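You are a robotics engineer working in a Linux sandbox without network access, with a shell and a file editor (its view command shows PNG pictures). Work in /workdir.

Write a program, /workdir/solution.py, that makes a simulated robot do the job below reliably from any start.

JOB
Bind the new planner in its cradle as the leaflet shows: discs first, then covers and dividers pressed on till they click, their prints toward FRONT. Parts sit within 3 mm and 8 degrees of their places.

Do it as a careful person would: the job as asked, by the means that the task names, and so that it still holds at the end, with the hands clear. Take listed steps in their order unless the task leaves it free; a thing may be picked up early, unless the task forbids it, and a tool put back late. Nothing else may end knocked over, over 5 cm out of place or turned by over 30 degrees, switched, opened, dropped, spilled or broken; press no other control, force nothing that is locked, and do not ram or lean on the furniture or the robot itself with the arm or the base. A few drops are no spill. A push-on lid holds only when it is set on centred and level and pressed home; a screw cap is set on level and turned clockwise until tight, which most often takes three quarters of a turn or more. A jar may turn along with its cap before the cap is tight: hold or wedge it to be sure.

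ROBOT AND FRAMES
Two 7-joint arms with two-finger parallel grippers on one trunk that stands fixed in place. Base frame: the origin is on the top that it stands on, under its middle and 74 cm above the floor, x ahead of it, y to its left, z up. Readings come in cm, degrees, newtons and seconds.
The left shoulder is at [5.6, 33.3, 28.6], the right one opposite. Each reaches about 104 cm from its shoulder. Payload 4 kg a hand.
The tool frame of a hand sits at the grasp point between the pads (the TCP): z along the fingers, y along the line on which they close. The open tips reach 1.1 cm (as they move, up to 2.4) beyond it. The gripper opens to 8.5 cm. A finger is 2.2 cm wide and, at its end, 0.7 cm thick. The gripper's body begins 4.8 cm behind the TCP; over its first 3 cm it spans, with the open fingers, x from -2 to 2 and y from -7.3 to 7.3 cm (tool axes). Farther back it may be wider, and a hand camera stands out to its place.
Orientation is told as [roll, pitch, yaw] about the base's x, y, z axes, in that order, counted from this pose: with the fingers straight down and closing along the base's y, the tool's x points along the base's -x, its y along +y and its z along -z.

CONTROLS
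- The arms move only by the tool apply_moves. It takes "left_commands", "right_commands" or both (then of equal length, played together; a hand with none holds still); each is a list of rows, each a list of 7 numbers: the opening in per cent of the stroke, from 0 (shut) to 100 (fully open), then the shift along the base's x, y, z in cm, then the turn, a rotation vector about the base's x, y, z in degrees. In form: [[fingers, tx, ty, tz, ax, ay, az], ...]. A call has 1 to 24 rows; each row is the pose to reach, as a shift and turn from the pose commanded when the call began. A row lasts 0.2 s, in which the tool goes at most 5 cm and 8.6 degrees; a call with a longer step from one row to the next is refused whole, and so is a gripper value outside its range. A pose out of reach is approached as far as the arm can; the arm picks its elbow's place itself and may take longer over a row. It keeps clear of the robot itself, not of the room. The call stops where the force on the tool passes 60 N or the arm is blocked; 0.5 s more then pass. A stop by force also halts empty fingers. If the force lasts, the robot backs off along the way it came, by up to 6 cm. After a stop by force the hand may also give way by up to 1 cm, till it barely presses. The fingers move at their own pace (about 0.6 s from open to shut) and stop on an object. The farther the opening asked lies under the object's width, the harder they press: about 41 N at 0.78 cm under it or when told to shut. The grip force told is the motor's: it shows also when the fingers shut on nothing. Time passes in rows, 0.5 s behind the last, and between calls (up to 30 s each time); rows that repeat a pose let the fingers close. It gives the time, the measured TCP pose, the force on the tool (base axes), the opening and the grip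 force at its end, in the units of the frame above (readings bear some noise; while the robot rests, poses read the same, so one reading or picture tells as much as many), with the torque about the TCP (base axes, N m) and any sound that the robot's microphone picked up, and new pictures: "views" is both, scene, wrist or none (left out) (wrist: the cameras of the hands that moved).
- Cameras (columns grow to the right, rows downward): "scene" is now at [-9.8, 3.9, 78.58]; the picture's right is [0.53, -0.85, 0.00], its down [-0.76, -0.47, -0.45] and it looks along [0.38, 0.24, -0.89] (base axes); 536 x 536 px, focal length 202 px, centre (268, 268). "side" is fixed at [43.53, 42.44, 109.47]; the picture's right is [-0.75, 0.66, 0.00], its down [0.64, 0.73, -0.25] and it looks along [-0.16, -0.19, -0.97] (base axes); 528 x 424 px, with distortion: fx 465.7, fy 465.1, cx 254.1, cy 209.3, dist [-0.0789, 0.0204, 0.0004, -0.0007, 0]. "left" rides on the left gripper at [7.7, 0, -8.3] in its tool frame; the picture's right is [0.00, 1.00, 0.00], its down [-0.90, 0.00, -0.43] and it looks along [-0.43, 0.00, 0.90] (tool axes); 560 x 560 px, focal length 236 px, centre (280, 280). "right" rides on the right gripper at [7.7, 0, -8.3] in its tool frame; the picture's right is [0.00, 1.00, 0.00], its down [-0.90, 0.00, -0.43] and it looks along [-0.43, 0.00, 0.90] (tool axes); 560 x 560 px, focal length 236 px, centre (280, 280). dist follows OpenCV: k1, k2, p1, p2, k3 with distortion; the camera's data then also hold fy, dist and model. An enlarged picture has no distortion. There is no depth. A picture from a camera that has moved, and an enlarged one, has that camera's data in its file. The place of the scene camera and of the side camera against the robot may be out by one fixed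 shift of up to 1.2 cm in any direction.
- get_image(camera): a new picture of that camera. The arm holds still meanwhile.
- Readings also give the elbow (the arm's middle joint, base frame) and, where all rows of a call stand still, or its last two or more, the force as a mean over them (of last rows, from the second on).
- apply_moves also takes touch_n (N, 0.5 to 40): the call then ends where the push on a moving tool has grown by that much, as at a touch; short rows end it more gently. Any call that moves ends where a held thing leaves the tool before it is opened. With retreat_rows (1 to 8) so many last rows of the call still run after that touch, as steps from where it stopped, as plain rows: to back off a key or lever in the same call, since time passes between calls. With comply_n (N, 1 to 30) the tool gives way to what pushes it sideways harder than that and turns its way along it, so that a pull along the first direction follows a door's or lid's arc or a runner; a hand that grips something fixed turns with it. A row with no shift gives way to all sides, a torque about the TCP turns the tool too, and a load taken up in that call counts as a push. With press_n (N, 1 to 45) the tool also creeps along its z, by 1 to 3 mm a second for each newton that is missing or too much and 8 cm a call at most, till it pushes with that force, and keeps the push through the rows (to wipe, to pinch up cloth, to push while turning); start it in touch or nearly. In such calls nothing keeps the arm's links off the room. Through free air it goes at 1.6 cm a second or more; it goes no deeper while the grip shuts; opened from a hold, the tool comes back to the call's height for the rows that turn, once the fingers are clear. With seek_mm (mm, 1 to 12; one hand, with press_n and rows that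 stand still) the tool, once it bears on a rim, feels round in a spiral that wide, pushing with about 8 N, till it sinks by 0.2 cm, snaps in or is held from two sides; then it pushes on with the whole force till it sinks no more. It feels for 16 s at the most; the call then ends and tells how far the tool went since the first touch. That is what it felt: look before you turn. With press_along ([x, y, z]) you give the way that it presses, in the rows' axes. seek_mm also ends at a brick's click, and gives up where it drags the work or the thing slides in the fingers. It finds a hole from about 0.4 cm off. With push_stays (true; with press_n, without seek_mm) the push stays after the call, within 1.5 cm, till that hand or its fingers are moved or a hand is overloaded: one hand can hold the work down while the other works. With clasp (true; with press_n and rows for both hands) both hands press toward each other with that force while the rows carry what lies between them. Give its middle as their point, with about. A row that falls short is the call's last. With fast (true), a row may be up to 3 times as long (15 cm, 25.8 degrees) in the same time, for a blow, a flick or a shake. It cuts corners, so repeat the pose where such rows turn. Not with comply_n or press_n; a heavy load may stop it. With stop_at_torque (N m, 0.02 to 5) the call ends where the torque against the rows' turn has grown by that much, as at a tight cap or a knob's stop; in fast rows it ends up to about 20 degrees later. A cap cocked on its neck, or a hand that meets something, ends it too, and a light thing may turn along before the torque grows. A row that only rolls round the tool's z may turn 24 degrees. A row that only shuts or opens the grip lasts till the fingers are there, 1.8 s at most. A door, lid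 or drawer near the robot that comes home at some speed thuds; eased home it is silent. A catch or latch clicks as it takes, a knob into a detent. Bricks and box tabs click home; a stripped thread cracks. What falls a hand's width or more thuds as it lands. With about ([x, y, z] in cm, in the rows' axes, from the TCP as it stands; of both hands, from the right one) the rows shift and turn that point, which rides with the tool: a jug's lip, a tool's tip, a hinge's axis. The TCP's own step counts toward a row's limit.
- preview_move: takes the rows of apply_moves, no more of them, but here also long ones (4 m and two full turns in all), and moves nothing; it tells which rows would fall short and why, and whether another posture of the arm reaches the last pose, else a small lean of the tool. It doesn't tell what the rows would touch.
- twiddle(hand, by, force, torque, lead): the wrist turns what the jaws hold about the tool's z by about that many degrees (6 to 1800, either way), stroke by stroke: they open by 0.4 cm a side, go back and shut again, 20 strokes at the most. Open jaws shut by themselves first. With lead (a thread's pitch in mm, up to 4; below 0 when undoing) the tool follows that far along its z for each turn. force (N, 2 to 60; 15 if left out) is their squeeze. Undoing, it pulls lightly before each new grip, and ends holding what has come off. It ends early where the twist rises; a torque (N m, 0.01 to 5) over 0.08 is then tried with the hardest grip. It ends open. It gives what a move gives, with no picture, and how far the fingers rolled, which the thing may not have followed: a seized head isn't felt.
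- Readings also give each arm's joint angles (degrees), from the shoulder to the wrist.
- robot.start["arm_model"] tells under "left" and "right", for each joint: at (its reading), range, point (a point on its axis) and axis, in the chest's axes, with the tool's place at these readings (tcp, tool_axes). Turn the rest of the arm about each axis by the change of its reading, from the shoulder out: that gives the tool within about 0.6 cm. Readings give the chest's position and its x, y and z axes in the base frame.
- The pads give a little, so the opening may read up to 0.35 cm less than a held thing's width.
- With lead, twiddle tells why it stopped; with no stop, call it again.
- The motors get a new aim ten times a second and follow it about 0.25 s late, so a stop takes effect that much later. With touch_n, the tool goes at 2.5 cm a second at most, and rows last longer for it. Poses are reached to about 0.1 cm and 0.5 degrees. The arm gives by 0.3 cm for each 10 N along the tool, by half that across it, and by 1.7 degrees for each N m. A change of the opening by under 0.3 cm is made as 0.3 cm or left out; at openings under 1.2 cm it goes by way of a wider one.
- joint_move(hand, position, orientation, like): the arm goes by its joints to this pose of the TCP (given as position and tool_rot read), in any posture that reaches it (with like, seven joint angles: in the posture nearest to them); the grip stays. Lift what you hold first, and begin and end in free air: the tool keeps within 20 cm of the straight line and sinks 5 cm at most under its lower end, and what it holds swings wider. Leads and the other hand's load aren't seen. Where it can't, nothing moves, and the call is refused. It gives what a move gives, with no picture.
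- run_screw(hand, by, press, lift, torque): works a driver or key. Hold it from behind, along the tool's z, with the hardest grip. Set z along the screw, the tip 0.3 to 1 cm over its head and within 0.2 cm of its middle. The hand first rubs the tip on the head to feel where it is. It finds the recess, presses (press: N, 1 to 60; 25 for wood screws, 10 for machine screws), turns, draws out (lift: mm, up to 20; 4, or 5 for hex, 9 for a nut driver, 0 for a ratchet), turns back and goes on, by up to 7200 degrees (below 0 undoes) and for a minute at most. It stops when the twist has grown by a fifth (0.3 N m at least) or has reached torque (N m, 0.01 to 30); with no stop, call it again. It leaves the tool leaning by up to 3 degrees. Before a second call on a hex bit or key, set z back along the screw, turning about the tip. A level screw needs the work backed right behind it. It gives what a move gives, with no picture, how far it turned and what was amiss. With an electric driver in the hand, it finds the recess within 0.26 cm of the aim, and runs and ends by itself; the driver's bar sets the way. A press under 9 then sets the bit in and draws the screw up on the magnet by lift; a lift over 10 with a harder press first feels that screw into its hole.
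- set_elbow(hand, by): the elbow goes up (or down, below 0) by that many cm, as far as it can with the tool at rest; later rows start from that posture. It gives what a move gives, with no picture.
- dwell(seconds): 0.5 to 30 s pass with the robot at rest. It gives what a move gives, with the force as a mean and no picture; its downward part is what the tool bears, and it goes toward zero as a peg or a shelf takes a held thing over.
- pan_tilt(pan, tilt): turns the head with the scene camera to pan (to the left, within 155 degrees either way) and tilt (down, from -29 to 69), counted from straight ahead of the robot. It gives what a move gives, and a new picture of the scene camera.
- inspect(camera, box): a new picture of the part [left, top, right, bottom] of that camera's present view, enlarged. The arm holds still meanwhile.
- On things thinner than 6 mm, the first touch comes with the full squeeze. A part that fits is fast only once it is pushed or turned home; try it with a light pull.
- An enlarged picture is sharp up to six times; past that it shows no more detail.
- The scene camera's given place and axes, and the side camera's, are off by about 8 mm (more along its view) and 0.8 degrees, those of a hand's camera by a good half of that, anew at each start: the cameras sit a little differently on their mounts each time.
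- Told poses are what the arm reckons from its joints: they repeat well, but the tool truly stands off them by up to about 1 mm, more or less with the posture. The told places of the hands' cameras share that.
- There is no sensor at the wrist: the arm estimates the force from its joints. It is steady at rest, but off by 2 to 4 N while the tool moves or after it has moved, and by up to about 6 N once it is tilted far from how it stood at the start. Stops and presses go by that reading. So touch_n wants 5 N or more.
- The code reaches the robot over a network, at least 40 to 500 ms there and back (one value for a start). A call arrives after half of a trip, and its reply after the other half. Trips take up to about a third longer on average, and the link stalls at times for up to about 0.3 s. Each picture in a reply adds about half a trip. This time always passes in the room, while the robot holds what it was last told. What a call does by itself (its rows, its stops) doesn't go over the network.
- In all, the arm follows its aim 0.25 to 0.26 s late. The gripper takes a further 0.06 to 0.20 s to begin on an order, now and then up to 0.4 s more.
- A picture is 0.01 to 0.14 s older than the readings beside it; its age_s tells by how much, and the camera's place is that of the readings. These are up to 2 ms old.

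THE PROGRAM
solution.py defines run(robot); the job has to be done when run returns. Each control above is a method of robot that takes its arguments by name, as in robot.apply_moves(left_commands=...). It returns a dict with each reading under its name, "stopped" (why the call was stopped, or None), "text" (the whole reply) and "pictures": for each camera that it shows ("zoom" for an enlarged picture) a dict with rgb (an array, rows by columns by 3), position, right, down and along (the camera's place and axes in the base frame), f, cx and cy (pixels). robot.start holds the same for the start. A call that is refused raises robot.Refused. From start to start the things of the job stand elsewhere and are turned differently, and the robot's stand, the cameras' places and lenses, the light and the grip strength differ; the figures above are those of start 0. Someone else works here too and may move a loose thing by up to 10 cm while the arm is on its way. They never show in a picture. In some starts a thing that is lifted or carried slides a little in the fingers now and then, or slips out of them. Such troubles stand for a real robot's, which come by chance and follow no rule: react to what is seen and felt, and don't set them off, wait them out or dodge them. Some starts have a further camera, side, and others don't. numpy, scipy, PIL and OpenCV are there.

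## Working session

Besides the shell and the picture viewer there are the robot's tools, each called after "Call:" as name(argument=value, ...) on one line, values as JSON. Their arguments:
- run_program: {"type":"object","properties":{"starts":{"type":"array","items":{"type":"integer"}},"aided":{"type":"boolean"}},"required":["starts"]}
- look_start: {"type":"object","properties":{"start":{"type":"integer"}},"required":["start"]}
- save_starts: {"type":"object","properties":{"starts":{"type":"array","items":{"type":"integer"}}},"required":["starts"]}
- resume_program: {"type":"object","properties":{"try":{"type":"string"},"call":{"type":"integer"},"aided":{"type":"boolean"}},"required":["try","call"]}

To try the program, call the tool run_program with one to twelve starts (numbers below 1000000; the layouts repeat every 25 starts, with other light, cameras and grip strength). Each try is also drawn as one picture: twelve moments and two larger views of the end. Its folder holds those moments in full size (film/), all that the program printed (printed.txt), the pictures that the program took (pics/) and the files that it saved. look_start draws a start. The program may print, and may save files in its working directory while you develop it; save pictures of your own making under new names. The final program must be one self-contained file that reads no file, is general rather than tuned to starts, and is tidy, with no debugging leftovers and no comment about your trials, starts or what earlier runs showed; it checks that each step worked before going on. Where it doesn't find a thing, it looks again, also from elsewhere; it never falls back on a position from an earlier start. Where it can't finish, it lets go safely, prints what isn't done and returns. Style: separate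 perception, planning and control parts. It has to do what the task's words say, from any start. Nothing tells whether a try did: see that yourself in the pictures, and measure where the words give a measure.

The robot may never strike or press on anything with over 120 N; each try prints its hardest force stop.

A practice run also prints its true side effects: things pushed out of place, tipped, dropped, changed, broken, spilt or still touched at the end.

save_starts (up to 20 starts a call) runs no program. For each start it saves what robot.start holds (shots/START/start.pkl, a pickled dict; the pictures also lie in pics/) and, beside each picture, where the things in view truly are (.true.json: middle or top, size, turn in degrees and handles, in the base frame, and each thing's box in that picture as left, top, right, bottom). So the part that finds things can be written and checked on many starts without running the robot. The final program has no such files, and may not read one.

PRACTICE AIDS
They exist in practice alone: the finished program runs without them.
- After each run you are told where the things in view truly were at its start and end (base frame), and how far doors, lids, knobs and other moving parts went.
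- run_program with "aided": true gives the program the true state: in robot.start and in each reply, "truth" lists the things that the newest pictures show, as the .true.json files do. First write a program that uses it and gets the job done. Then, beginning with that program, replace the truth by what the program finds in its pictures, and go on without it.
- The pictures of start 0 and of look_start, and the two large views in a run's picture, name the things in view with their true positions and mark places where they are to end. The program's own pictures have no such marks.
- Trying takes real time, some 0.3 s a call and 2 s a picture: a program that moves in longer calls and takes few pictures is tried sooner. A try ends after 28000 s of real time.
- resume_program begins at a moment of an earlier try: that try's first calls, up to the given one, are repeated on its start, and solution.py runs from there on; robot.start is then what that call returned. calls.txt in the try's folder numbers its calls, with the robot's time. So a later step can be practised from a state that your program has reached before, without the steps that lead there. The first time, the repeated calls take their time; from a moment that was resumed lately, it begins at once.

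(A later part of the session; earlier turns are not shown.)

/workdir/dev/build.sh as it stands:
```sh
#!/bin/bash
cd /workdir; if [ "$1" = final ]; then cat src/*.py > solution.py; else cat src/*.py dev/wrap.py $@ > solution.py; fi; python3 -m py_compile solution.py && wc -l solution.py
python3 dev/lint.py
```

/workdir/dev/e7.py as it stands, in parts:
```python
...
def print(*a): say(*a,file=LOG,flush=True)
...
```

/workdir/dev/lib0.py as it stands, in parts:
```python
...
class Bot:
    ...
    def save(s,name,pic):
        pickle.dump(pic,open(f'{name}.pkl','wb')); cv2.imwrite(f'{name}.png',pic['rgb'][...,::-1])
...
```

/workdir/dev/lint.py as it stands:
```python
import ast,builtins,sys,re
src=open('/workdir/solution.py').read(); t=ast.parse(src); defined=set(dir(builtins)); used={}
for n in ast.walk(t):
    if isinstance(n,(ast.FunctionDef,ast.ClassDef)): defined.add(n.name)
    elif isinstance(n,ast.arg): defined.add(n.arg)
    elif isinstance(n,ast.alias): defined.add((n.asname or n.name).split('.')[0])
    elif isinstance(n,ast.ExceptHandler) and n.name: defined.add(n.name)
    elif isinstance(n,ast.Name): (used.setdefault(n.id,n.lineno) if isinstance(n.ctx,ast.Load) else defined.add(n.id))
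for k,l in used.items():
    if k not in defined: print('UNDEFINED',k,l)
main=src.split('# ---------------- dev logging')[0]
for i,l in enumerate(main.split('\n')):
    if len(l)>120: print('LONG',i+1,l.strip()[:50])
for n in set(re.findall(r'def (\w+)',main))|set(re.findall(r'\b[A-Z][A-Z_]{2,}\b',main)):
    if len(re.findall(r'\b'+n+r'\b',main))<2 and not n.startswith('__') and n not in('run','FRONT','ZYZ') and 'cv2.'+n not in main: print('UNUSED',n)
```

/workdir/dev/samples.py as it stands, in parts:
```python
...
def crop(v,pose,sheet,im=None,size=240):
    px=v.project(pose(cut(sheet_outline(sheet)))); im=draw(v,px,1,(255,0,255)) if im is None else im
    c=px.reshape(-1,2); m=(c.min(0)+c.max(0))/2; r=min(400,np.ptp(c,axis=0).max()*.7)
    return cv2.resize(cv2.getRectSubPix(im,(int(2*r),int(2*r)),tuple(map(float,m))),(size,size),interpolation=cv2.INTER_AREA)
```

Call:
run_program(starts=[3,9,11], aided=true)

```text
start 3: the program ran to its end; ended at 923 s after 515 calls; force stops 0; side effects: none; picture: runs/067_start3/film.png
truly, at the start (base frame, cm): binding cradle middle [18.0, -27.0, 3.6], turned 90.0 degrees; gold binding disc middle [26.4, -51.8, 3.0], turned 179.0 degrees; red binding disc middle [26.0, -65.3, 3.0], turned 179.0 degrees; gold binding disc middle [18.3, -53.9, 3.0], turned 179.0 degrees; red binding disc middle [18.2, -58.4, 3.0], turned 179.0 degrees; gold binding disc middle [26.1, -60.8, 3.0], turned 179.0 degrees; red binding disc middle [26.3, -56.3, 3.0], turned 179.0 degrees; gold binding disc middle [18.1, -62.9, 3.0], turned 179.0 degrees; plain cover middle [25.7, 3.0, 7.2], turned 82.0 degrees; december divider middle [17.4, 4.2, 7.4], turned 82.0 degrees; november divider middle [29.5, 2.5,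 7.3], turned 82.0 degrees; october divider middle [12.9, 4.9, 7.4], turned 82.0 degrees; floral cover middle [21.6, 3.6, 7.2], turned 82.0 degrees; cover rack middle [21.4, 3.7, 1.7], turned 82.0 degrees; disc board middle [22.1, -58.5, 1.0], turned 89.0 degrees
truly, at the end (base frame, cm): binding cradle middle [18.0, -27.1, 3.6], turned 90.0 degrees; gold binding disc middle [17.8, -34.7, 3.4], turned 0.0 degrees; red binding disc middle [18.1, -27.1, 3.4], turned 180.0 degrees; gold binding disc middle [18.2, -19.5, 3.4], turned 0.0 degrees; red binding disc middle [18.1, -22.0, 3.4], turned -180.0 degrees; gold binding disc middle [18.2, -29.6, 3.4], turned 180.0 degrees; red binding disc middle [18.1, -32.2, 3.4], turned -180.0 degrees; gold binding disc middle [18.1, -24.6, 3.4], turned 180.0 degrees; plain cover middle [16.8, -27.1, 10.7], turned 90.0 degrees; december divider middle [17.4, -27.1, 11.1], turned 90.0 degrees; november divider middle [18.0, -27.1, 11.1], turned 90.0 degrees; october divider middle [18.6, -27.1, 11.1], turned 90.0 degrees; floral cover middle [19.2, -27.1, 10.7], turned 90.0 degrees

start 9: the program ran to its end; ended at 645 s after 367 calls; force stops 0; side effects: none; picture: runs/067_start9/film.png
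truly, at the start (base frame, cm): binding cradle middle [18.0, 33.0, 3.6], turned 90.0 degrees; gold binding disc middle [25.5, 9.7, 3.0], turned -172.0 degrees; red binding disc middle [27.4, -3.7, 3.0], turned -172.0 degrees; gold binding disc middle [17.9, 6.4, 3.0], turned -172.0 degrees; red binding disc middle [18.5, 1.9, 3.0], turned -172.0 degrees; gold binding disc middle [26.7, 0.8, 3.0], turned -172.0 degrees; red binding disc middle [26.1, 5.2, 3.0], turned -172.0 degrees; gold binding disc middle [19.1, -2.5, 3.0], turned -172.0 degrees; plain cover middle [25.9, 63.5, 7.2], turned 81.0 degrees; december divider middle [17.6, 64.9, 7.4], turned 81.0 degrees; november divider middle [29.7, 62.9, 7.3], turned 81.0 degrees; october divider middle [13.1, 65.6, 7.4], turned 81.0 degrees; floral cover middle [21.7, 64.2, 7.2], turned 81.0 degrees; disc board middle [22.4, 2.5, 1.0], turned 98.0 degrees; cover rack middle [21.6, 64.2, 1.7], turned 81.0 degrees; binding leaflet middle [-12.5, 37.1, 13.3], turned 97.0 degrees
truly, at the end (base frame, cm): binding cradle middle [18.0, 33.0, 3.6], turned 90.0 degrees; gold binding disc middle [17.8, 25.4, 3.4], turned 0.0 degrees; red binding disc middle [17.8, 38.0, 3.4], turned 0.0 degrees; gold binding disc middle [18.1, 30.4, 3.4], turned -180.0 degrees; red binding disc middle [17.8, 33.0, 3.4], turned 0.0 degrees; gold binding disc middle [17.8, 40.6, 3.4], turned 0.0 degrees; red binding disc middle [18.1, 27.9, 3.4], turned -180.0 degrees; gold binding disc middle [18.0, 35.5, 3.4], turned -180.0 degrees; plain cover middle [16.8, 33.0, 10.7], turned 90.0 degrees; december divider middle [17.4, 33.0, 11.1], turned 90.0 degrees; november divider middle [18.0, 33.0, 11.1], turned 90.0 degrees; october divider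 middle [18.6, 33.0, 11.1], turned 90.0 degrees; floral cover middle [19.2, 33.0, 10.7], turned 90.0 degrees

start 11: the program ran to its end; ended at 924 s after 455 calls; force stops 0; side effects: none; picture: runs/067_start11/film.png
truly, at the start (base frame, cm): binding cradle middle [18.0, -27.0, 3.6], turned 90.0 degrees; gold binding disc middle [26.5, -50.0, 3.0], turned -177.0 degrees; red binding disc middle [27.2, -63.4, 3.0], turned -177.0 degrees; gold binding disc middle [18.6, -52.7, 3.0], turned -177.0 degrees; red binding disc middle [18.8, -57.2, 3.0], turned -177.0 degrees; gold binding disc middle [27.0, -59.0, 3.0], turned -177.0 degrees; red binding disc middle [26.7, -54.5, 3.0], turned -177.0 degrees; gold binding disc middle [19.1, -61.7, 3.0], turned -177.0 degrees; plain cover middle [26.9, 3.8, 7.2], turned 101.0 degrees; december divider middle [18.7, 2.2, 7.4], turned 101.0 degrees; november divider middle [30.7, 4.6, 7.3], turned 101.0 degrees; october divider middle [14.2, 1.3, 7.4], turned 101.0 degrees; floral cover middle [22.8, 3.0, 7.2], turned 101.0 degrees; cover rack middle [22.6, 3.0, 1.7], turned 101.0 degrees; disc board middle [22.8, -56.9, 1.0], turned 93.0 degrees
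truly, at the end (base frame, cm): binding cradle middle [18.0, -27.0, 3.6], turned 90.0 degrees; gold binding disc middle [17.9, -34.6, 3.4], turned 0.0 degrees; red binding disc middle [18.1, -27.0, 3.4], turned 180.0 degrees; gold binding disc middle [18.1, -29.6, 3.4], turned 180.0 degrees; red binding disc middle [18.2, -21.9, 3.4], turned 180.0 degrees; gold binding disc middle [17.9, -19.4, 3.4], turned 0.0 degrees; red binding disc middle [18.2, -32.1, 3.4], turned -180.0 degrees; gold binding disc middle [18.1, -24.5, 3.4], turned 180.0 degrees; plain cover middle [16.8, -27.0, 10.7], turned 90.0 degrees; december divider middle [17.4, -27.0, 11.1], turned 90.0 degrees; november divider middle [18.0, -27.0, 11.1], turned 90.0 degrees; october divider middle [18.6, -27.0, 11.1], turned 90.0 degrees; floral cover middle [19.2, -27.0, 10.7], turned 90.0 degrees
```

```bash
cd /workdir && dev/r.sh 067; dev/build.sh final
```

```text
== 067_start11 SNAP 
183 DROP Dec: 213:(25,-12,7.9 nz-0.3) pinch0 SNAP 
249 DROP Nov: 277:(42,-2,0.2 nz-1.0) pinch-15 308:(34,-30,0.1 nz-1.0) slide slide [314 !!Mishap it slipped out of the fingers] 346:(37,-28,0.1 nz-1.0) slide 369:(40,-28,0.1 nz-1.0) pinch-30 SNAP SNAP SNAP END 923.9
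== 067_start3 SNAP 
183 DROP Dec: 213:(22,0,9.5 nz0.1) pinch4 244:(34,-32,0.0 nz-1.0) slide 267:(37,-32,0.1 nz-1.0) slide 291:(37,-28,0.1 nz-1.0) pinch-30 SNAP 
327 DROP Nov: 357:(25,-12,3.2 nz1.0) slide 380:(35,-12,0.6 nz1.0) slide 405:(36,-28,0.2 nz1.0) slide 428:(39,-28,0.2 nz1.0) pinch-30 SNAP SNAP SNAP END 923.1
== 067_start9 SNAP 
183 DROP Dec: 213:(23,47,5.5 nz0.7) pinch30 SNAP 
250 DROP Nov: 280:(24,48,5.7 nz0.8) pinch30 SNAP SNAP SNAP END 645.3
1686 solution.py
```

```bash
cd /workdir && cp -r src /tmp/src_067 && cp solution.py /tmp/solution_068.py && grep -c "_log\|TEST" solution.py; wc -l solution.py
```

```text
0
1686 solution.py
```

Call:
run_program(starts=[162,163,164,165,166,167,168,169,170,171,172,173])

```text
start 162: the program ran to its end; ended at 603 s after 368 calls; force stops 0; side effects: none; picture: runs/068_start162/film.png
truly, at the start (base frame, cm): binding cradle middle [18.0, 33.0, 3.6], turned 90.0 degrees; gold binding disc middle [26.5, 10.6, 3.0], turned -177.0 degrees; red binding disc middle [27.3, -2.9, 3.0], turned -177.0 degrees; gold binding disc middle [18.6, 7.9, 3.0], turned -177.0 degrees; red binding disc middle [18.9, 3.4, 3.0], turned -177.0 degrees; gold binding disc middle [27.0, 1.6, 3.0], turned -177.0 degrees; red binding disc middle [26.7, 6.1, 3.0], turned -177.0 degrees; gold binding disc middle [19.1, -1.1, 3.0], turned -177.0 degrees; plain cover middle [26.1, 63.2, 7.2], turned 103.0 degrees; december divider middle [17.9, 61.3, 7.4], turned 103.0 degrees; november divider middle [29.8, 64.1, 7.3], turned 103.0 degrees; october divider middle [13.5, 60.3, 7.4], turned 103.0 degrees; floral cover middle [22.0, 62.3, 7.2], turned 103.0 degrees; disc board middle [22.8, 3.6, 1.0], turned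 93.0 degrees; cover rack middle [21.8, 62.2, 1.7], turned 103.0 degrees
truly, at the end (base frame, cm): binding cradle middle [18.0, 32.9, 3.6], turned 90.0 degrees; gold binding disc middle [18.1, 25.3, 3.4], turned 0.0 degrees; red binding disc middle [18.1, 38.0, 3.4], turned 180.0 degrees; gold binding disc middle [18.0, 35.5, 3.4], turned 0.0 degrees; red binding disc middle [18.1, 32.9, 3.4], turned -180.0 degrees; gold binding disc middle [17.9, 40.5, 3.4], turned 0.0 degrees; red binding disc middle [18.1, 27.8, 3.4], turned 180.0 degrees; gold binding disc middle [18.1, 30.3, 3.4], turned 180.0 degrees; plain cover middle [16.8, 32.9, 10.7], turned 90.0 degrees; december divider middle [17.4, 32.9, 11.1], turned 90.0 degrees; november divider middle [18.0, 32.9, 11.1], turned 90.0 degrees; october divider middle [18.6, 32.9, 11.1], turned 90.0 degrees; floral cover middle [19.2, 32.9, 10.7], turned 90.0 degrees

start 163: the program ran to its end; ended at 502 s after 308 calls; force stops 0; side effects: none; picture: runs/068_start163/film.png
truly, at the start (base frame, cm): binding cradle middle [18.0, -32.0, 3.6], turned 90.0 degrees; gold binding disc middle [26.1, -56.3, 3.0], turned 180.0 degrees; red binding disc middle [26.1, -69.8, 3.0], turned 180.0 degrees; gold binding disc middle [18.1, -58.5, 3.0], turned 180.0 degrees; red binding disc middle [18.1, -63.0, 3.0], turned 180.0 degrees; gold binding disc middle [26.1, -65.3, 3.0], turned 180.0 degrees; red binding disc middle [26.1, -60.8, 3.0], turned 180.0 degrees; gold binding disc middle [18.1, -67.5, 3.0], turned 180.0 degrees; plain cover middle [27.0, -2.4, 7.2], turned 113.0 degrees; december divider middle [19.3, -5.7, 7.4], turned 113.0 degrees; november divider middle [30.6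, -0.9, 7.3], turned 113.0 degrees; october divider middle [15.1, -7.4, 7.4], turned 113.0 degrees; floral cover middle [23.2, -4.0, 7.2], turned 113.0 degrees; disc board middle [22.0, -63.0, 1.0], turned 90.0 degrees; cover rack middle [23.0, -4.1, 1.7], turned 113.0 degrees
truly, at the end (base frame, cm): binding cradle middle [17.7, -41.0, 3.6], turned 86.0 degrees; gold binding disc middle [17.1, -48.7, 3.4], turned -4.0 degrees; red binding disc middle [18.2, -35.9, 3.4], turned 176.0 degrees; gold binding disc middle [17.6, -43.6, 3.4], turned 176.0 degrees; red binding disc middle [17.7, -41.0, 3.4], turned 177.0 degrees; gold binding disc middle [18.1, -33.4, 3.4], turned -4.0 degrees; red binding disc middle [17.5, -46.1, 3.4], turned 176.0 degrees; gold binding disc middle [17.8, -38.5, 3.4], turned 176.0 degrees; plain cover middle [16.5, -41.0, 10.7], turned 86.0 degrees; december divider middle [17.1, -41.0, 11.1], turned 86.0 degrees; november divider middle [17.7, -41.0, 11.1], turned 86.0 degrees; october divider middle [18.3, -41.1, 11.1], turned 86.0 degrees; floral cover middle [18.9, -41.1, 10.7], turned 86.0 degrees

start 164: the program ran to its end; ended at 508 s after 307 calls; force stops 0; side effects: none; picture: runs/068_start164/film.png
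truly, at the start (base frame, cm): binding cradle middle [18.0, -32.0, 3.6], turned 90.0 degrees; gold binding disc middle [26.0, -56.2, 3.0], turned -175.0 degrees; red binding disc middle [27.1, -69.6, 3.0], turned -175.0 degrees; gold binding disc middle [18.2, -59.1, 3.0], turned -175.0 degrees; red binding disc middle [18.6, -63.6, 3.0], turned -175.0 degrees; gold binding disc middle [26.7, -65.1, 3.0], turned -175.0 degrees; red binding disc middle [26.4, -60.7, 3.0], turned -175.0 degrees; gold binding disc middle [18.9, -68.0, 3.0], turned -175.0 degrees; plain cover middle [26.8, -4.8, 7.2], turned 81.0 degrees; december divider middle [18.5, -3.4, 7.4], turned 81.0 degrees; november divider middle [30.6, -5.4, 7.3], turned 81.0 degrees; october divider middle [14.0, -2.7, 7.4], turned 81.0 degrees; floral cover middle [22.6, -4.1, 7.2], turned 81.0 degrees; disc board middle [22.5, -63.2, 1.0], turned 95.0 degrees; cover rack middle [22.4, -4.1, 1.7], turned 81.0 degrees
truly, at the end (base frame, cm): binding cradle middle [18.0, -32.0, 3.6], turned 90.0 degrees; gold binding disc middle [17.9, -39.6, 3.4], turned 0.0 degrees; red binding disc middle [18.1, -26.9, 3.4], turned -179.0 degrees; gold binding disc middle [17.9, -34.6, 3.4], turned 180.0 degrees; red binding disc middle [17.9, -32.0, 3.4], turned -180.0 degrees; gold binding disc middle [18.2, -24.4, 3.4], turned 0.0 degrees; red binding disc middle [18.2, -37.1, 3.4], turned -180.0 degrees; gold binding disc middle [18.0, -29.5, 3.4], turned -180.0 degrees; plain cover middle [16.8, -32.0, 10.7], turned 90.0 degrees; december divider middle [17.4, -32.0, 11.1], turned 90.0 degrees; november divider middle [18.0, -32.0, 11.1], turned 90.0 degrees; october divider middle [18.6, -32.0, 11.1],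 turned 90.0 degrees; floral cover middle [19.2, -32.0, 10.7], turned 90.0 degrees

start 165: the program ran to its end; ended at 475 s after 287 calls; force stops 0; side effects: none; picture: runs/068_start165/film.png
truly, at the start (base frame, cm): binding cradle middle [18.0, -32.0, 3.6], turned 90.0 degrees; gold binding disc middle [26.9, -56.1, 3.0], turned 177.0 degrees; red binding disc middle [26.2, -69.6, 3.0], turned 177.0 degrees; gold binding disc middle [18.8, -57.9, 3.0], turned 177.0 degrees; red binding disc middle [18.5, -62.4, 3.0], turned 177.0 degrees; gold binding disc middle [26.4, -65.1, 3.0], turned 177.0 degrees; red binding disc middle [26.6, -60.6, 3.0], turned 177.0 degrees; gold binding disc middle [18.3, -66.9, 3.0], turned 177.0 degrees; plain cover middle [26.7, -0.2, 7.2], turned 96.0 degrees; december divider middle [18.4, -1.1, 7.4], turned 96.0 degrees; november divider middle [30.5, 0.2, 7.3], turned 96.0 degrees; october divider middle [13.8, -1.6, 7.4], turned 96.0 degrees; floral cover middle [22.5, -0.7, 7.2], turned 96.0 degrees; cover rack middle [22.4, -0.7, 1.7], turned 96.0 degrees; disc board middle [22.4, -62.6, 1.0], turned 87.0 degrees
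truly, at the end (base frame, cm): binding cradle middle [18.0, -32.0, 3.6], turned 90.0 degrees; gold binding disc middle [17.8, -39.6, 3.4], turned 0.0 degrees; red binding disc middle [18.1, -32.0, 3.4], turned 180.0 degrees; gold binding disc middle [18.0, -24.4, 3.4], turned 0.0 degrees; red binding disc middle [18.1, -26.9, 3.4], turned -180.0 degrees; gold binding disc middle [18.1, -34.6, 3.4], turned -180.0 degrees; red binding disc middle [18.0, -37.1, 3.4], turned -180.0 degrees; gold binding disc middle [18.1, -29.5, 3.4], turned 180.0 degrees; plain cover middle [16.8, -32.0, 10.7], turned 90.0 degrees; december divider middle [17.4, -32.0, 11.1], turned 90.0 degrees; november divider middle [18.0, -32.0, 11.1], turned 90.0 degrees; october divider middle [18.6, -32.0, 11.1], turned 90.0 degrees; floral cover middle [19.2, -32.0, 10.7], turned 90.0 degrees

start 166: the program ran to its end; ended at 493 s after 292 calls; force stops 0; side effects: none; picture: runs/068_start166/film.png
truly, at the start (base frame, cm): binding cradle middle [18.0, -27.0, 3.6], turned 90.0 degrees; gold binding disc middle [26.1, -51.3, 3.0], turned 180.0 degrees; red binding disc middle [26.1, -64.8, 3.0], turned 180.0 degrees; gold binding disc middle [18.1, -53.5, 3.0], turned 180.0 degrees; red binding disc middle [18.1, -58.0, 3.0], turned 180.0 degrees; gold binding disc middle [26.1, -60.3, 3.0], turned 180.0 degrees; red binding disc middle [26.1, -55.8, 3.0], turned 180.0 degrees; gold binding disc middle [18.1, -62.5, 3.0], turned 180.0 degrees; plain cover middle [25.5, 4.5, 7.2], turned 116.0 degrees; december divider middle [18.0, 0.8, 7.4], turned 116.0 degrees; november divider middle [29.0, 6.1, 7.3], turned 116.0 degrees; october divider middle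 [13.8, -1.1, 7.4], turned 116.0 degrees; floral cover middle [21.7, 2.7, 7.2], turned 116.0 degrees; cover rack middle [21.6, 2.6, 1.7], turned 116.0 degrees; disc board middle [22.0, -58.0, 1.0], turned 90.0 degrees
truly, at the end (base frame, cm): binding cradle middle [18.0, -27.0, 3.6], turned 90.0 degrees; gold binding disc middle [18.0, -34.6, 3.4], turned 0.0 degrees; red binding disc middle [18.1, -27.0, 3.4], turned -180.0 degrees; gold binding disc middle [18.1, -29.6, 3.4], turned 180.0 degrees; red binding disc middle [18.1, -21.9, 3.4], turned -180.0 degrees; gold binding disc middle [18.1, -19.4, 3.4], turned 0.0 degrees; red binding disc middle [17.8, -32.1, 3.4], turned 0.0 degrees; gold binding disc middle [18.1, -24.4, 3.4], turned -180.0 degrees; plain cover middle [16.8, -27.0, 10.7], turned 90.0 degrees; december divider middle [17.4, -27.0, 11.1], turned 90.0 degrees; november divider middle [18.0, -27.0, 11.1], turned 90.0 degrees; october divider middle [18.6, -27.0, 11.1], turned 90.0 degrees; floral cover middle [19.2, -27.0, 10.7], turned 90.0 degrees

start 167: the program ran to its end; ended at 555 s after 287 calls; force stops 0; side effects: none; picture: runs/068_start167/film.png
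truly, at the start (base frame, cm): binding cradle middle [18.0, -32.0, 3.6], turned 90.0 degrees; gold binding disc middle [25.1, -54.2, 3.0], turned -169.0 degrees; red binding disc middle [27.8, -67.5, 3.0], turned -169.0 degrees; gold binding disc middle [17.7, -58.0, 3.0], turned -169.0 degrees; red binding disc middle [18.6, -62.4, 3.0], turned -169.0 degrees; gold binding disc middle [26.9, -63.1, 3.0], turned -169.0 degrees; red binding disc middle [26.0, -58.6, 3.0], turned -169.0 degrees; gold binding disc middle [19.5, -66.9, 3.0], turned -169.0 degrees; plain cover middle [26.8, -3.9, 7.2], turned 109.0 degrees; december divider middle [18.8, -6.6, 7.4], turned 109.0 degrees; november divider middle [30.4, -2.6, 7.3], turned 109.0 degrees; october divider middle [14.5, -8.1, 7.4], turned 109.0 degrees; floral cover middle [22.8, -5.3, 7.2], turned 109.0 degrees; disc board middle [22.5, -61.7, 1.0], turned 101.0 degrees; cover rack middle [22.6, -5.3, 1.7], turned 109.0 degrees
truly, at the end (base frame, cm): binding cradle middle [18.0, -32.0, 3.6], turned 90.0 degrees; gold binding disc middle [18.2, -39.6, 3.4], turned 0.0 degrees; red binding disc middle [17.9, -26.9, 3.4], turned 0.0 degrees; gold binding disc middle [18.0, -34.5, 3.4], turned -180.0 degrees; red binding disc middle [18.0, -32.0, 3.4], turned -180.0 degrees; gold binding disc middle [17.9, -24.3, 3.4], turned 0.0 degrees; red binding disc middle [18.0, -37.1, 3.4], turned -180.0 degrees; gold binding disc middle [18.0, -29.5, 3.4], turned 180.0 degrees; plain cover middle [16.8, -32.0, 10.7], turned 90.0 degrees; december divider middle [17.4, -32.0, 11.1], turned 90.0 degrees; november divider middle [18.0, -32.0, 11.1], turned 90.0 degrees; october divider middle [18.6, -32.0, 11.1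], turned 90.0 degrees; floral cover middle [19.2, -32.0, 10.7], turned 90.0 degrees

start 168: the program ran to its end; ended at 568 s after 307 calls; force stops 0; side effects: none; picture: runs/068_start168/film.png
truly, at the start (base frame, cm): binding cradle middle [18.0, 33.0, 3.6], turned 90.0 degrees; gold binding disc middle [26.1, 8.7, 3.0], turned 180.0 degrees; red binding disc middle [26.1, -4.8, 3.0], turned 180.0 degrees; gold binding disc middle [18.1, 6.5, 3.0], turned 180.0 degrees; red binding disc middle [18.1, 2.0, 3.0], turned 180.0 degrees; gold binding disc middle [26.1, -0.3, 3.0], turned 180.0 degrees; red binding disc middle [26.1, 4.2, 3.0], turned 180.0 degrees; gold binding disc middle [18.1, -2.5, 3.0], turned 180.0 degrees; plain cover middle [26.1, 62.5, 7.2], turned 87.0 degrees; december divider middle [17.7, 63.0, 7.4], turned 87.0 degrees; november divider middle [29.9, 62.3, 7.3], turned 87.0 degrees; october divider middle [13.1, 63.2, 7.4], turned 87.0 degrees; floral cover middle [21.9, 62.8, 7.2], turned 87.0 degrees; cover rack middle [21.7, 62.8, 1.7], turned 87.0 degrees; disc board middle [22.0, 2.0, 1.0], turned 90.0 degrees
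truly, at the end (base frame, cm): binding cradle middle [18.0, 33.0, 3.6], turned 90.0 degrees; gold binding disc middle [17.8, 25.4, 3.4], turned 0.0 degrees; red binding disc middle [18.1, 33.0, 3.4], turned 180.0 degrees; gold binding disc middle [17.9, 30.4, 3.4], turned 180.0 degrees; red binding disc middle [17.9, 38.1, 3.4], turned 0.0 degrees; gold binding disc middle [18.0, 40.6, 3.4], turned 0.0 degrees; red binding disc middle [17.9, 27.9, 3.4], turned 180.0 degrees; gold binding disc middle [18.1, 35.5, 3.4], turned 180.0 degrees; plain cover middle [16.8, 33.0, 10.7], turned 90.0 degrees; december divider middle [17.4, 33.0, 11.1], turned 90.0 degrees; november divider middle [18.0, 33.0, 11.1], turned 90.0 degrees; october divider middle [18.6, 33.0, 11.1], turned 90.0 degrees; floral cover middle [19.2, 33.0, 10.7], turned 90.0 degrees

start 169: the program ran to its end; ended at 705 s after 426 calls; force stops 0; side effects: none; picture: runs/068_start169/film.png
truly, at the start (base frame, cm): binding cradle middle [18.0, -27.0, 3.6], turned 90.0 degrees; gold binding disc middle [25.3, -51.5, 3.0], turned -177.0 degrees; red binding disc middle [25.9, -65.0, 3.0], turned -177.0 degrees; gold binding disc middle [17.4, -54.1, 3.0], turned -177.0 degrees; red binding disc middle [17.6, -58.6, 3.0], turned -177.0 degrees; gold binding disc middle [25.7, -60.5, 3.0], turned -177.0 degrees; red binding disc middle [25.5, -56.0, 3.0], turned -177.0 degrees; gold binding disc middle [17.8, -63.1, 3.0], turned -177.0 degrees; plain cover middle [25.7, -2.0, 7.2], turned 83.0 degrees; december divider middle [17.4, -0.9, 7.4], turned 83.0 degrees; november divider middle [29.6, -2.5, 7.3], turned 83.0 degrees; october divider middle [12.9, -0.4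, 7.4], turned 83.0 degrees; floral cover middle [21.6, -1.5, 7.2], turned 83.0 degrees; cover rack middle [21.4, -1.4, 1.7], turned 83.0 degrees; disc board middle [21.5, -58.4, 1.0], turned 93.0 degrees
truly, at the end (base frame, cm): binding cradle middle [18.0, -27.0, 3.6], turned 90.0 degrees; gold binding disc middle [17.9, -34.6, 3.4], turned 0.0 degrees; red binding disc middle [18.0, -22.0, 3.4], turned -180.0 degrees; gold binding disc middle [18.0, -29.5, 3.4], turned -180.0 degrees; red binding disc middle [17.9, -27.0, 3.4], turned 0.0 degrees; gold binding disc middle [18.1, -19.4, 3.4], turned 0.0 degrees; red binding disc middle [18.1, -32.1, 3.4], turned -180.0 degrees; gold binding disc middle [17.9, -24.4, 3.4], turned -180.0 degrees; plain cover middle [16.8, -27.0, 10.7], turned 90.0 degrees; december divider middle [17.4, -27.0, 11.1], turned 90.0 degrees; november divider middle [18.0, -27.0, 11.1], turned 90.0 degrees; october divider middle [18.6, -27.0, 11.1], turned 90.0 degrees; floral cover middle [19.2, -27.0, 10.7], turned 90.0 degrees

start 170: the program ran to its end; ended at 501 s after 287 calls; force stops 0; side effects: none; picture: runs/068_start170/film.png
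truly, at the start (base frame, cm): binding cradle middle [18.0, -27.0, 3.6], turned 90.0 degrees; gold binding disc middle [27.6, -52.3, 3.0], turned 173.0 degrees; red binding disc middle [25.9, -65.7, 3.0], turned 173.0 degrees; gold binding disc middle [19.3, -53.5, 3.0], turned 173.0 degrees; red binding disc middle [18.8, -58.0, 3.0], turned 173.0 degrees; gold binding disc middle [26.5, -61.2, 3.0], turned 173.0 degrees; red binding disc middle [27.0, -56.7, 3.0], turned 173.0 degrees; gold binding disc middle [18.3, -62.5, 3.0], turned 173.0 degrees; plain cover middle [27.3, 3.1, 7.2], turned 95.0 degrees; december divider middle [19.0, 2.4, 7.4], turned 95.0 degrees; november divider middle [31.2, 3.4, 7.3], turned 95.0 degrees; october divider middle [14.4, 2.1, 7.4], turned 95.0 degrees; floral cover middle [23.1, 2.8, 7.2], turned 95.0 degrees; disc board middle [22.7, -58.5, 1.0], turned 83.0 degrees
truly, at the end (base frame, cm): binding cradle middle [18.0, -26.9, 3.6], turned 90.0 degrees; gold binding disc middle [18.1, -34.6, 3.4], turned 0.0 degrees; red binding disc middle [18.2, -26.9, 3.4], turned -179.0 degrees; gold binding disc middle [17.9, -19.3, 3.4], turned 0.0 degrees; red binding disc middle [18.1, -21.8, 3.4], turned -180.0 degrees; gold binding disc middle [18.1, -29.5, 3.4], turned -180.0 degrees; red binding disc middle [18.2, -32.1, 3.4], turned -180.0 degrees; gold binding disc middle [18.1, -24.4, 3.4], turned -180.0 degrees; plain cover middle [16.8, -26.9, 10.7], turned 90.0 degrees; december divider middle [17.4, -26.9, 11.1], turned 90.0 degrees; november divider middle [18.0, -26.9, 11.1], turned 90.0 degrees; october divider middle [18.6, -26.9, 11.1], turned 90.0 degrees; floral cover middle [19.2, -26.9, 10.7], turned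 90.0 degrees

start 171: the program ran to its end; ended at 594 s after 308 calls; force stops 0; side effects: none; picture: runs/068_start171/film.png
truly, at the start (base frame, cm): binding cradle middle [18.0, -32.0, 3.6], turned 90.0 degrees; gold binding disc middle [25.8, -56.7, 3.0], turned 180.0 degrees; red binding disc middle [25.7, -70.2, 3.0], turned 180.0 degrees; gold binding disc middle [17.8, -58.9, 3.0], turned 180.0 degrees; red binding disc middle [17.8, -63.4, 3.0], turned 180.0 degrees; gold binding disc middle [25.8, -65.7, 3.0], turned 180.0 degrees; red binding disc middle [25.8, -61.2, 3.0], turned 180.0 degrees; gold binding disc middle [17.7, -67.9, 3.0], turned 180.0 degrees; plain cover middle [27.0, -4.2, 7.2], turned 81.0 degrees; december divider middle [18.7, -2.8, 7.4], turned 81.0 degrees; november divider middle [30.8, -4.8, 7.3], turned 81.0 degrees; october divider middle [14.2, -2.1, 7.4], turned 81.0 degrees; floral cover middle [22.9, -3.5, 7.2], turned 81.0 degrees; disc board middle [21.7, -63.4, 1.0], turned 90.0 degrees; cover rack middle [22.7, -3.5, 1.7], turned 81.0 degrees
truly, at the end (base frame, cm): binding cradle middle [21.3, -39.7, 3.6], turned 87.0 degrees; gold binding disc middle [21.0, -47.2, 3.4], turned -3.0 degrees; red binding disc middle [21.7, -34.6, 3.4], turned 177.0 degrees; gold binding disc middle [21.2, -42.2, 3.4], turned 178.0 degrees; red binding disc middle [21.4, -39.6, 3.4], turned 177.0 degrees; gold binding disc middle [21.8, -32.0, 3.4], turned -2.0 degrees; red binding disc middle [21.2, -44.7, 3.4], turned 178.0 degrees; gold binding disc middle [21.4, -37.1, 3.4], turned 177.0 degrees; plain cover middle [20.1, -39.6, 10.7], turned 87.0 degrees; december divider middle [20.7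, -39.6, 11.1], turned 87.0 degrees; november divider middle [21.3, -39.7, 11.1], turned 87.0 degrees; october divider middle [21.9, -39.7, 11.1], turned 87.0 degrees; floral cover middle [22.5, -39.7, 10.7], turned 87.0 degrees

start 172: the program ran to its end; ended at 578 s after 321 calls; force stops 0; side effects: none; picture: runs/068_start172/film.png
truly, at the start (base frame, cm): binding cradle middle [18.0, -27.0, 3.6], turned 90.0 degrees; gold binding disc middle [28.0, -52.3, 3.0], turned 168.0 degrees; red binding disc middle [25.1, -65.5, 3.0], turned 168.0 degrees; gold binding disc middle [19.7, -52.8, 3.0], turned 168.0 degrees; red binding disc middle [18.7, -57.2, 3.0], turned 168.0 degrees; gold binding disc middle [26.1, -61.1, 3.0], turned 168.0 degrees; red binding disc middle [27.0, -56.7, 3.0], turned 168.0 degrees; gold binding disc middle [17.8, -61.6, 3.0], turned 168.0 degrees; plain cover middle [26.9, 1.9, 7.2], turned 92.0 degrees; december divider middle [18.6, 1.5, 7.4], turned 92.0 degrees; november divider middle [30.8, 2.1, 7.3], turned 92.0 degrees; october divider middle [14.0, 1.3, 7.4], turned 92.0 degrees; floral cover middle [22.7, 1.7, 7.2], turned 92.0 degrees; disc board middle [22.6, -58.0, 1.0], turned 78.0 degrees; cover rack middle [22.6, 1.7, 1.7], turned 92.0 degrees
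truly, at the end (base frame, cm): binding cradle middle [18.0, -27.0, 3.6], turned 90.0 degrees; gold binding disc middle [17.8, -34.6, 3.4], turned 0.0 degrees; red binding disc middle [17.9, -27.0, 3.4], turned -180.0 degrees; gold binding disc middle [18.0, -19.4, 3.4], turned 1.0 degrees; red binding disc middle [18.1, -21.9, 3.4], turned -180.0 degrees; gold binding disc middle [18.1, -29.6, 3.4], turned -180.0 degrees; red binding disc middle [17.9, -32.1, 3.4], turned -180.0 degrees; gold binding disc middle [18.0, -24.4, 3.4], turned -180.0 degrees; plain cover middle [16.8, -27.0, 10.7], turned 90.0 degrees; december divider middle [17.4, -27.0, 11.1], turned 90.0 degrees; november divider middle [18.0, -27.0, 11.1], turned 90.0 degrees; october divider middle [18.6, -27.0, 11.1], turned 90.0 degrees; floral cover middle [19.2, -27.0, 10.7], turned 90.0 degrees

start 173: the program ran to its end; ended at 777 s after 437 calls; force stops 0; side effects: none; picture: runs/068_start173/film.png
truly, at the start (base frame, cm): binding cradle middle [18.0, 33.0, 3.6], turned 90.0 degrees; gold binding disc middle [25.2, 8.9, 3.0], turned -176.0 degrees; red binding disc middle [26.3, -4.6, 3.0], turned -176.0 degrees; gold binding disc middle [17.4, 6.0, 3.0], turned -176.0 degrees; red binding disc middle [17.8, 1.5, 3.0], turned -176.0 degrees; gold binding disc middle [25.9, -0.1, 3.0], turned -176.0 degrees; red binding disc middle [25.6, 4.4, 3.0], turned -176.0 degrees; gold binding disc middle [18.1, -3.0, 3.0], turned -176.0 degrees; plain cover middle [27.3, 59.6, 7.2], turned 90.0 degrees; december divider middle [18.9, 59.5, 7.4], turned 90.0 degrees; november divider middle [31.1, 59.6, 7.3], turned 90.0 degrees; october divider middle [14.3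, 59.5, 7.4], turned 90.0 degrees; floral cover middle [23.1, 59.6, 7.2], turned 90.0 degrees; disc board middle [21.7, 1.8, 1.0], turned 94.0 degrees; cover rack middle [22.9, 59.6, 1.7], turned 90.0 degrees
truly, at the end (base frame, cm): binding cradle middle [18.0, 33.0, 3.6], turned 90.0 degrees; gold binding disc middle [18.1, 25.4, 3.4], turned 0.0 degrees; red binding disc middle [17.9, 38.1, 3.4], turned 0.0 degrees; gold binding disc middle [18.0, 30.5, 3.4], turned 179.0 degrees; red binding disc middle [18.1, 33.0, 3.4], turned 180.0 degrees; gold binding disc middle [18.0, 40.6, 3.4], turned 0.0 degrees; red binding disc middle [18.0, 27.9, 3.4], turned -180.0 degrees; gold binding disc middle [17.9, 35.5, 3.4], turned -180.0 degrees; plain cover middle [16.8, 33.0, 10.7], turned 90.0 degrees; december divider middle [17.4, 33.0, 11.1], turned 90.0 degrees; november divider middle [18.0, 33.0, 11.1], turned 90.0 degrees; october divider middle [18.6, 33.0, 11.1], turned 90.0 degrees; floral cover middle [19.2, 33.0, 10.7], turned 90.0 degrees
```

```bash
cd /workdir && cmp solution.py /tmp/solution_068.py && cat runs/068_*/printed.txt; python - <<'E'
import glob,os,difflib
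from PIL import Image,ImageDraw
def calls(s): return [l.split() for l in open(f'runs/068_start{s}/calls.txt') if l[0].isdigit()]
ref=[c[3] for c in calls(165)]
for s in (162,163,164,166,168,169,171,172,173):
    c=calls(s); k=[x[3] for x in c]
    ops=[(i1,j1,j2-j1-(i2-i1),c[j1][1]) for t,i1,i2,j1,j2 in difflib.SequenceMatcher(None,ref,k,autojunk=False).get_opcodes() if t!='equal' and j2-j1-(i2-i1)>3]
    wide=[os.path.basename(f)[:-4] for f in sorted(glob.glob(f'runs/068_start{s}/pics/*.png')) if 'zoom' not in f and int(os.path.basename(f)[:3])>45]
    print(s,ops,wide)
E
```

```text
162 [(148, 147, 77, '222.5'), (161, 237, 5, '367.9')] ['175_left', '183_left', '218_left']
163 [(22, 22, 7, '53.5'), (215, 221, 15, '353.8')] ['047_right', '184_right']
164 [(265, 265, 20, '439.4')] ['176_right']
166 [(219, 219, 5, '363.9')] ['177_right']
168 [(211, 211, 20, '378.9')] ['179_left']
169 [(145, 146, 5, '221.0'), (156, 163, 127, '245.8'), (273, 407, 5, '675.2')] ['176_right', '183_right', '258_right', '260_right', '262_right', '264_right', '283_right', '285_right', '287_right', '289_right', '307_right', '310_right', '312_right', '314_right']
171 [(22, 22, 7, '60.0'), (103, 110, 14, '198.5')] ['049_right', '203_right']
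172 [(30, 30, 14, '71.2'), (238, 252, 20, '449.7')] ['193_right']
173 [(210, 203, 157, '345.1')] ['178_left', '309_left', '312_left', '314_left', '316_left', '334_left', '336_left', '338_left', '340_left', '358_left', '361_left', '363_left', '365_left', '383_left', '385_left', '387_left', '389_left']
```

View /workdir/runs/068_start173/film.png

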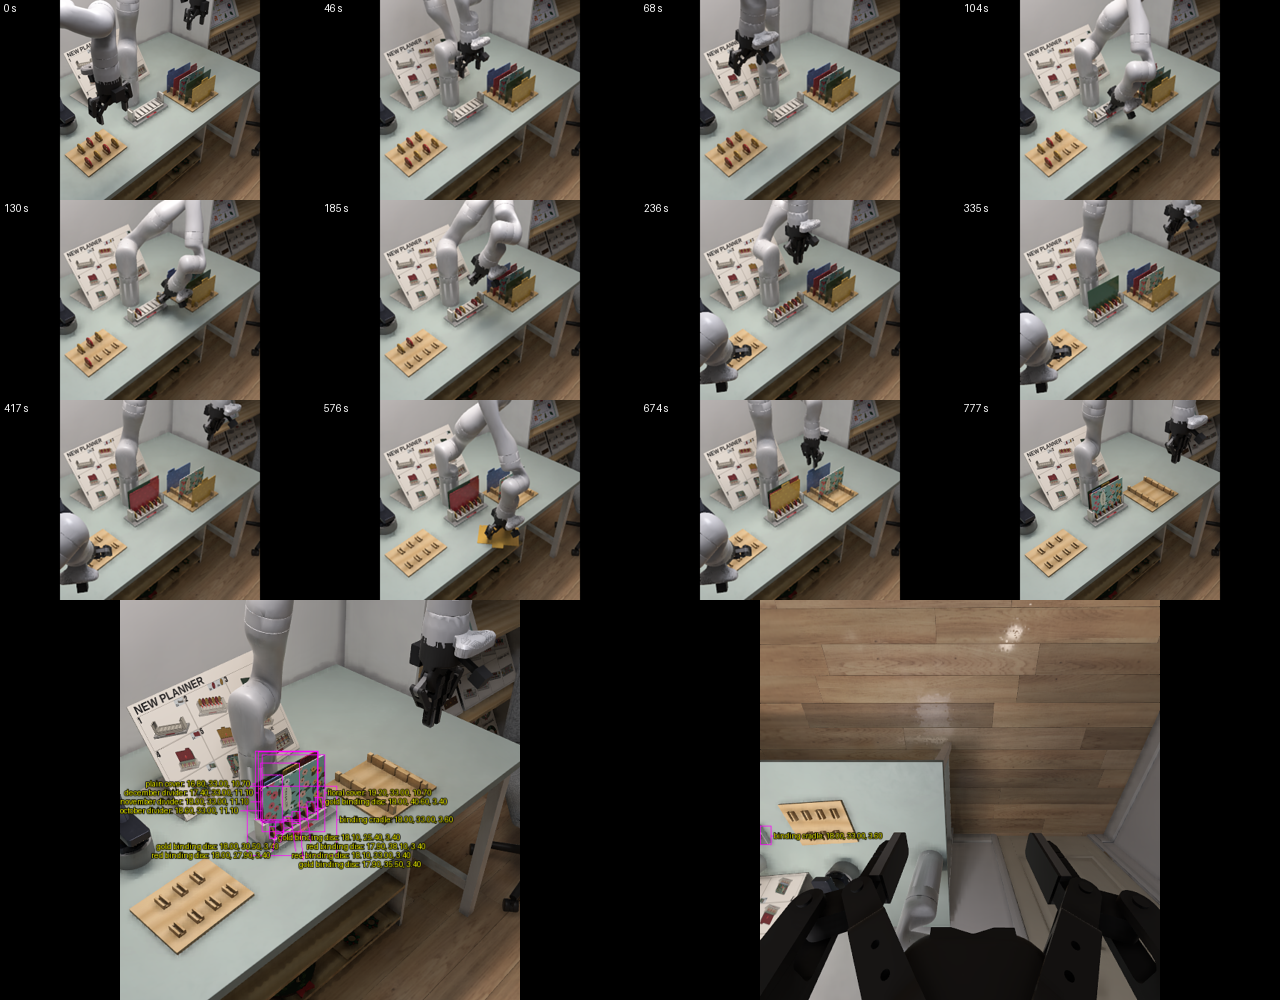

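```bash
cd /workdir && python - <<'E'
from PIL import Image,ImageDraw
fs=['162/pics/183_left','162/pics/218_left','169/pics/183_right','169/pics/264_right']
W=Image.new('RGB',(1120,760))
for i,f in enumerate(fs):
    im=Image.open(f'runs/068_start{f}.png').convert('RGB').crop((0,0,560,380)); ImageDraw.Draw(im).text((5,5),f,fill='yellow'); W.paste(im,((i%2)*560,(i//2)*380))
W.save('/tmp/m068.png')
E
grep -n -i "start [0-9]\|trial\|debug\|truth\|open(" solution.py; python dev/lint.py
```

```text
(no output)
```

View /tmp/m068.png

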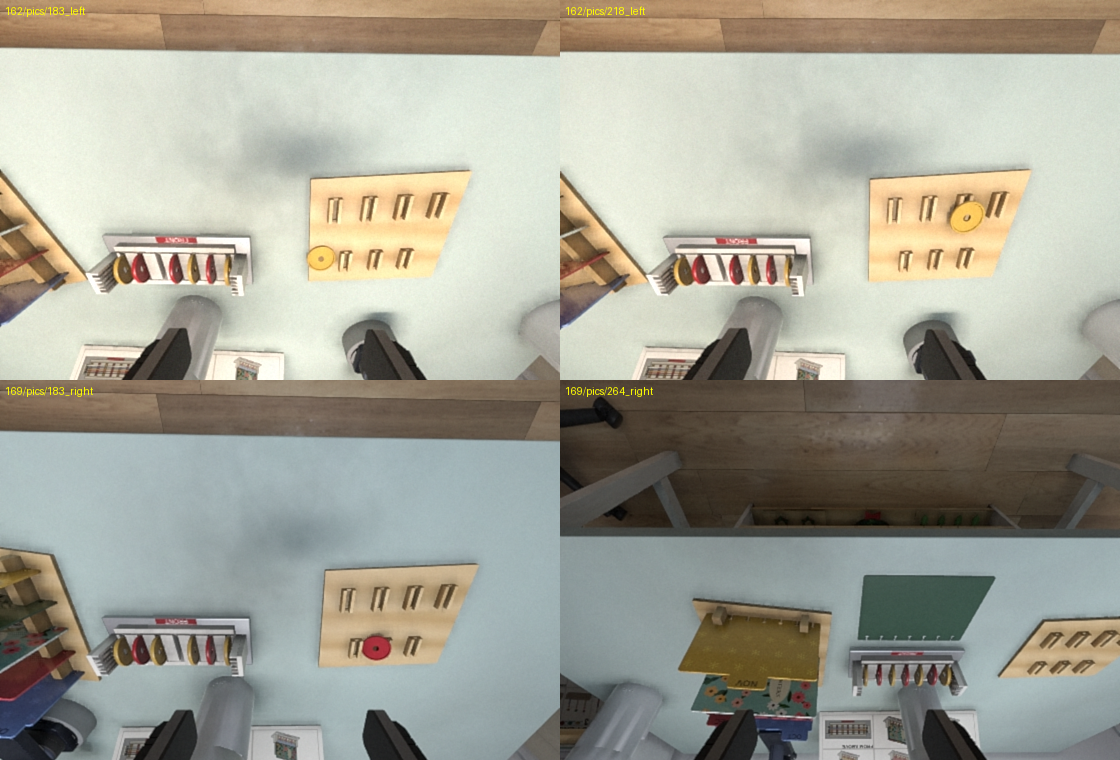

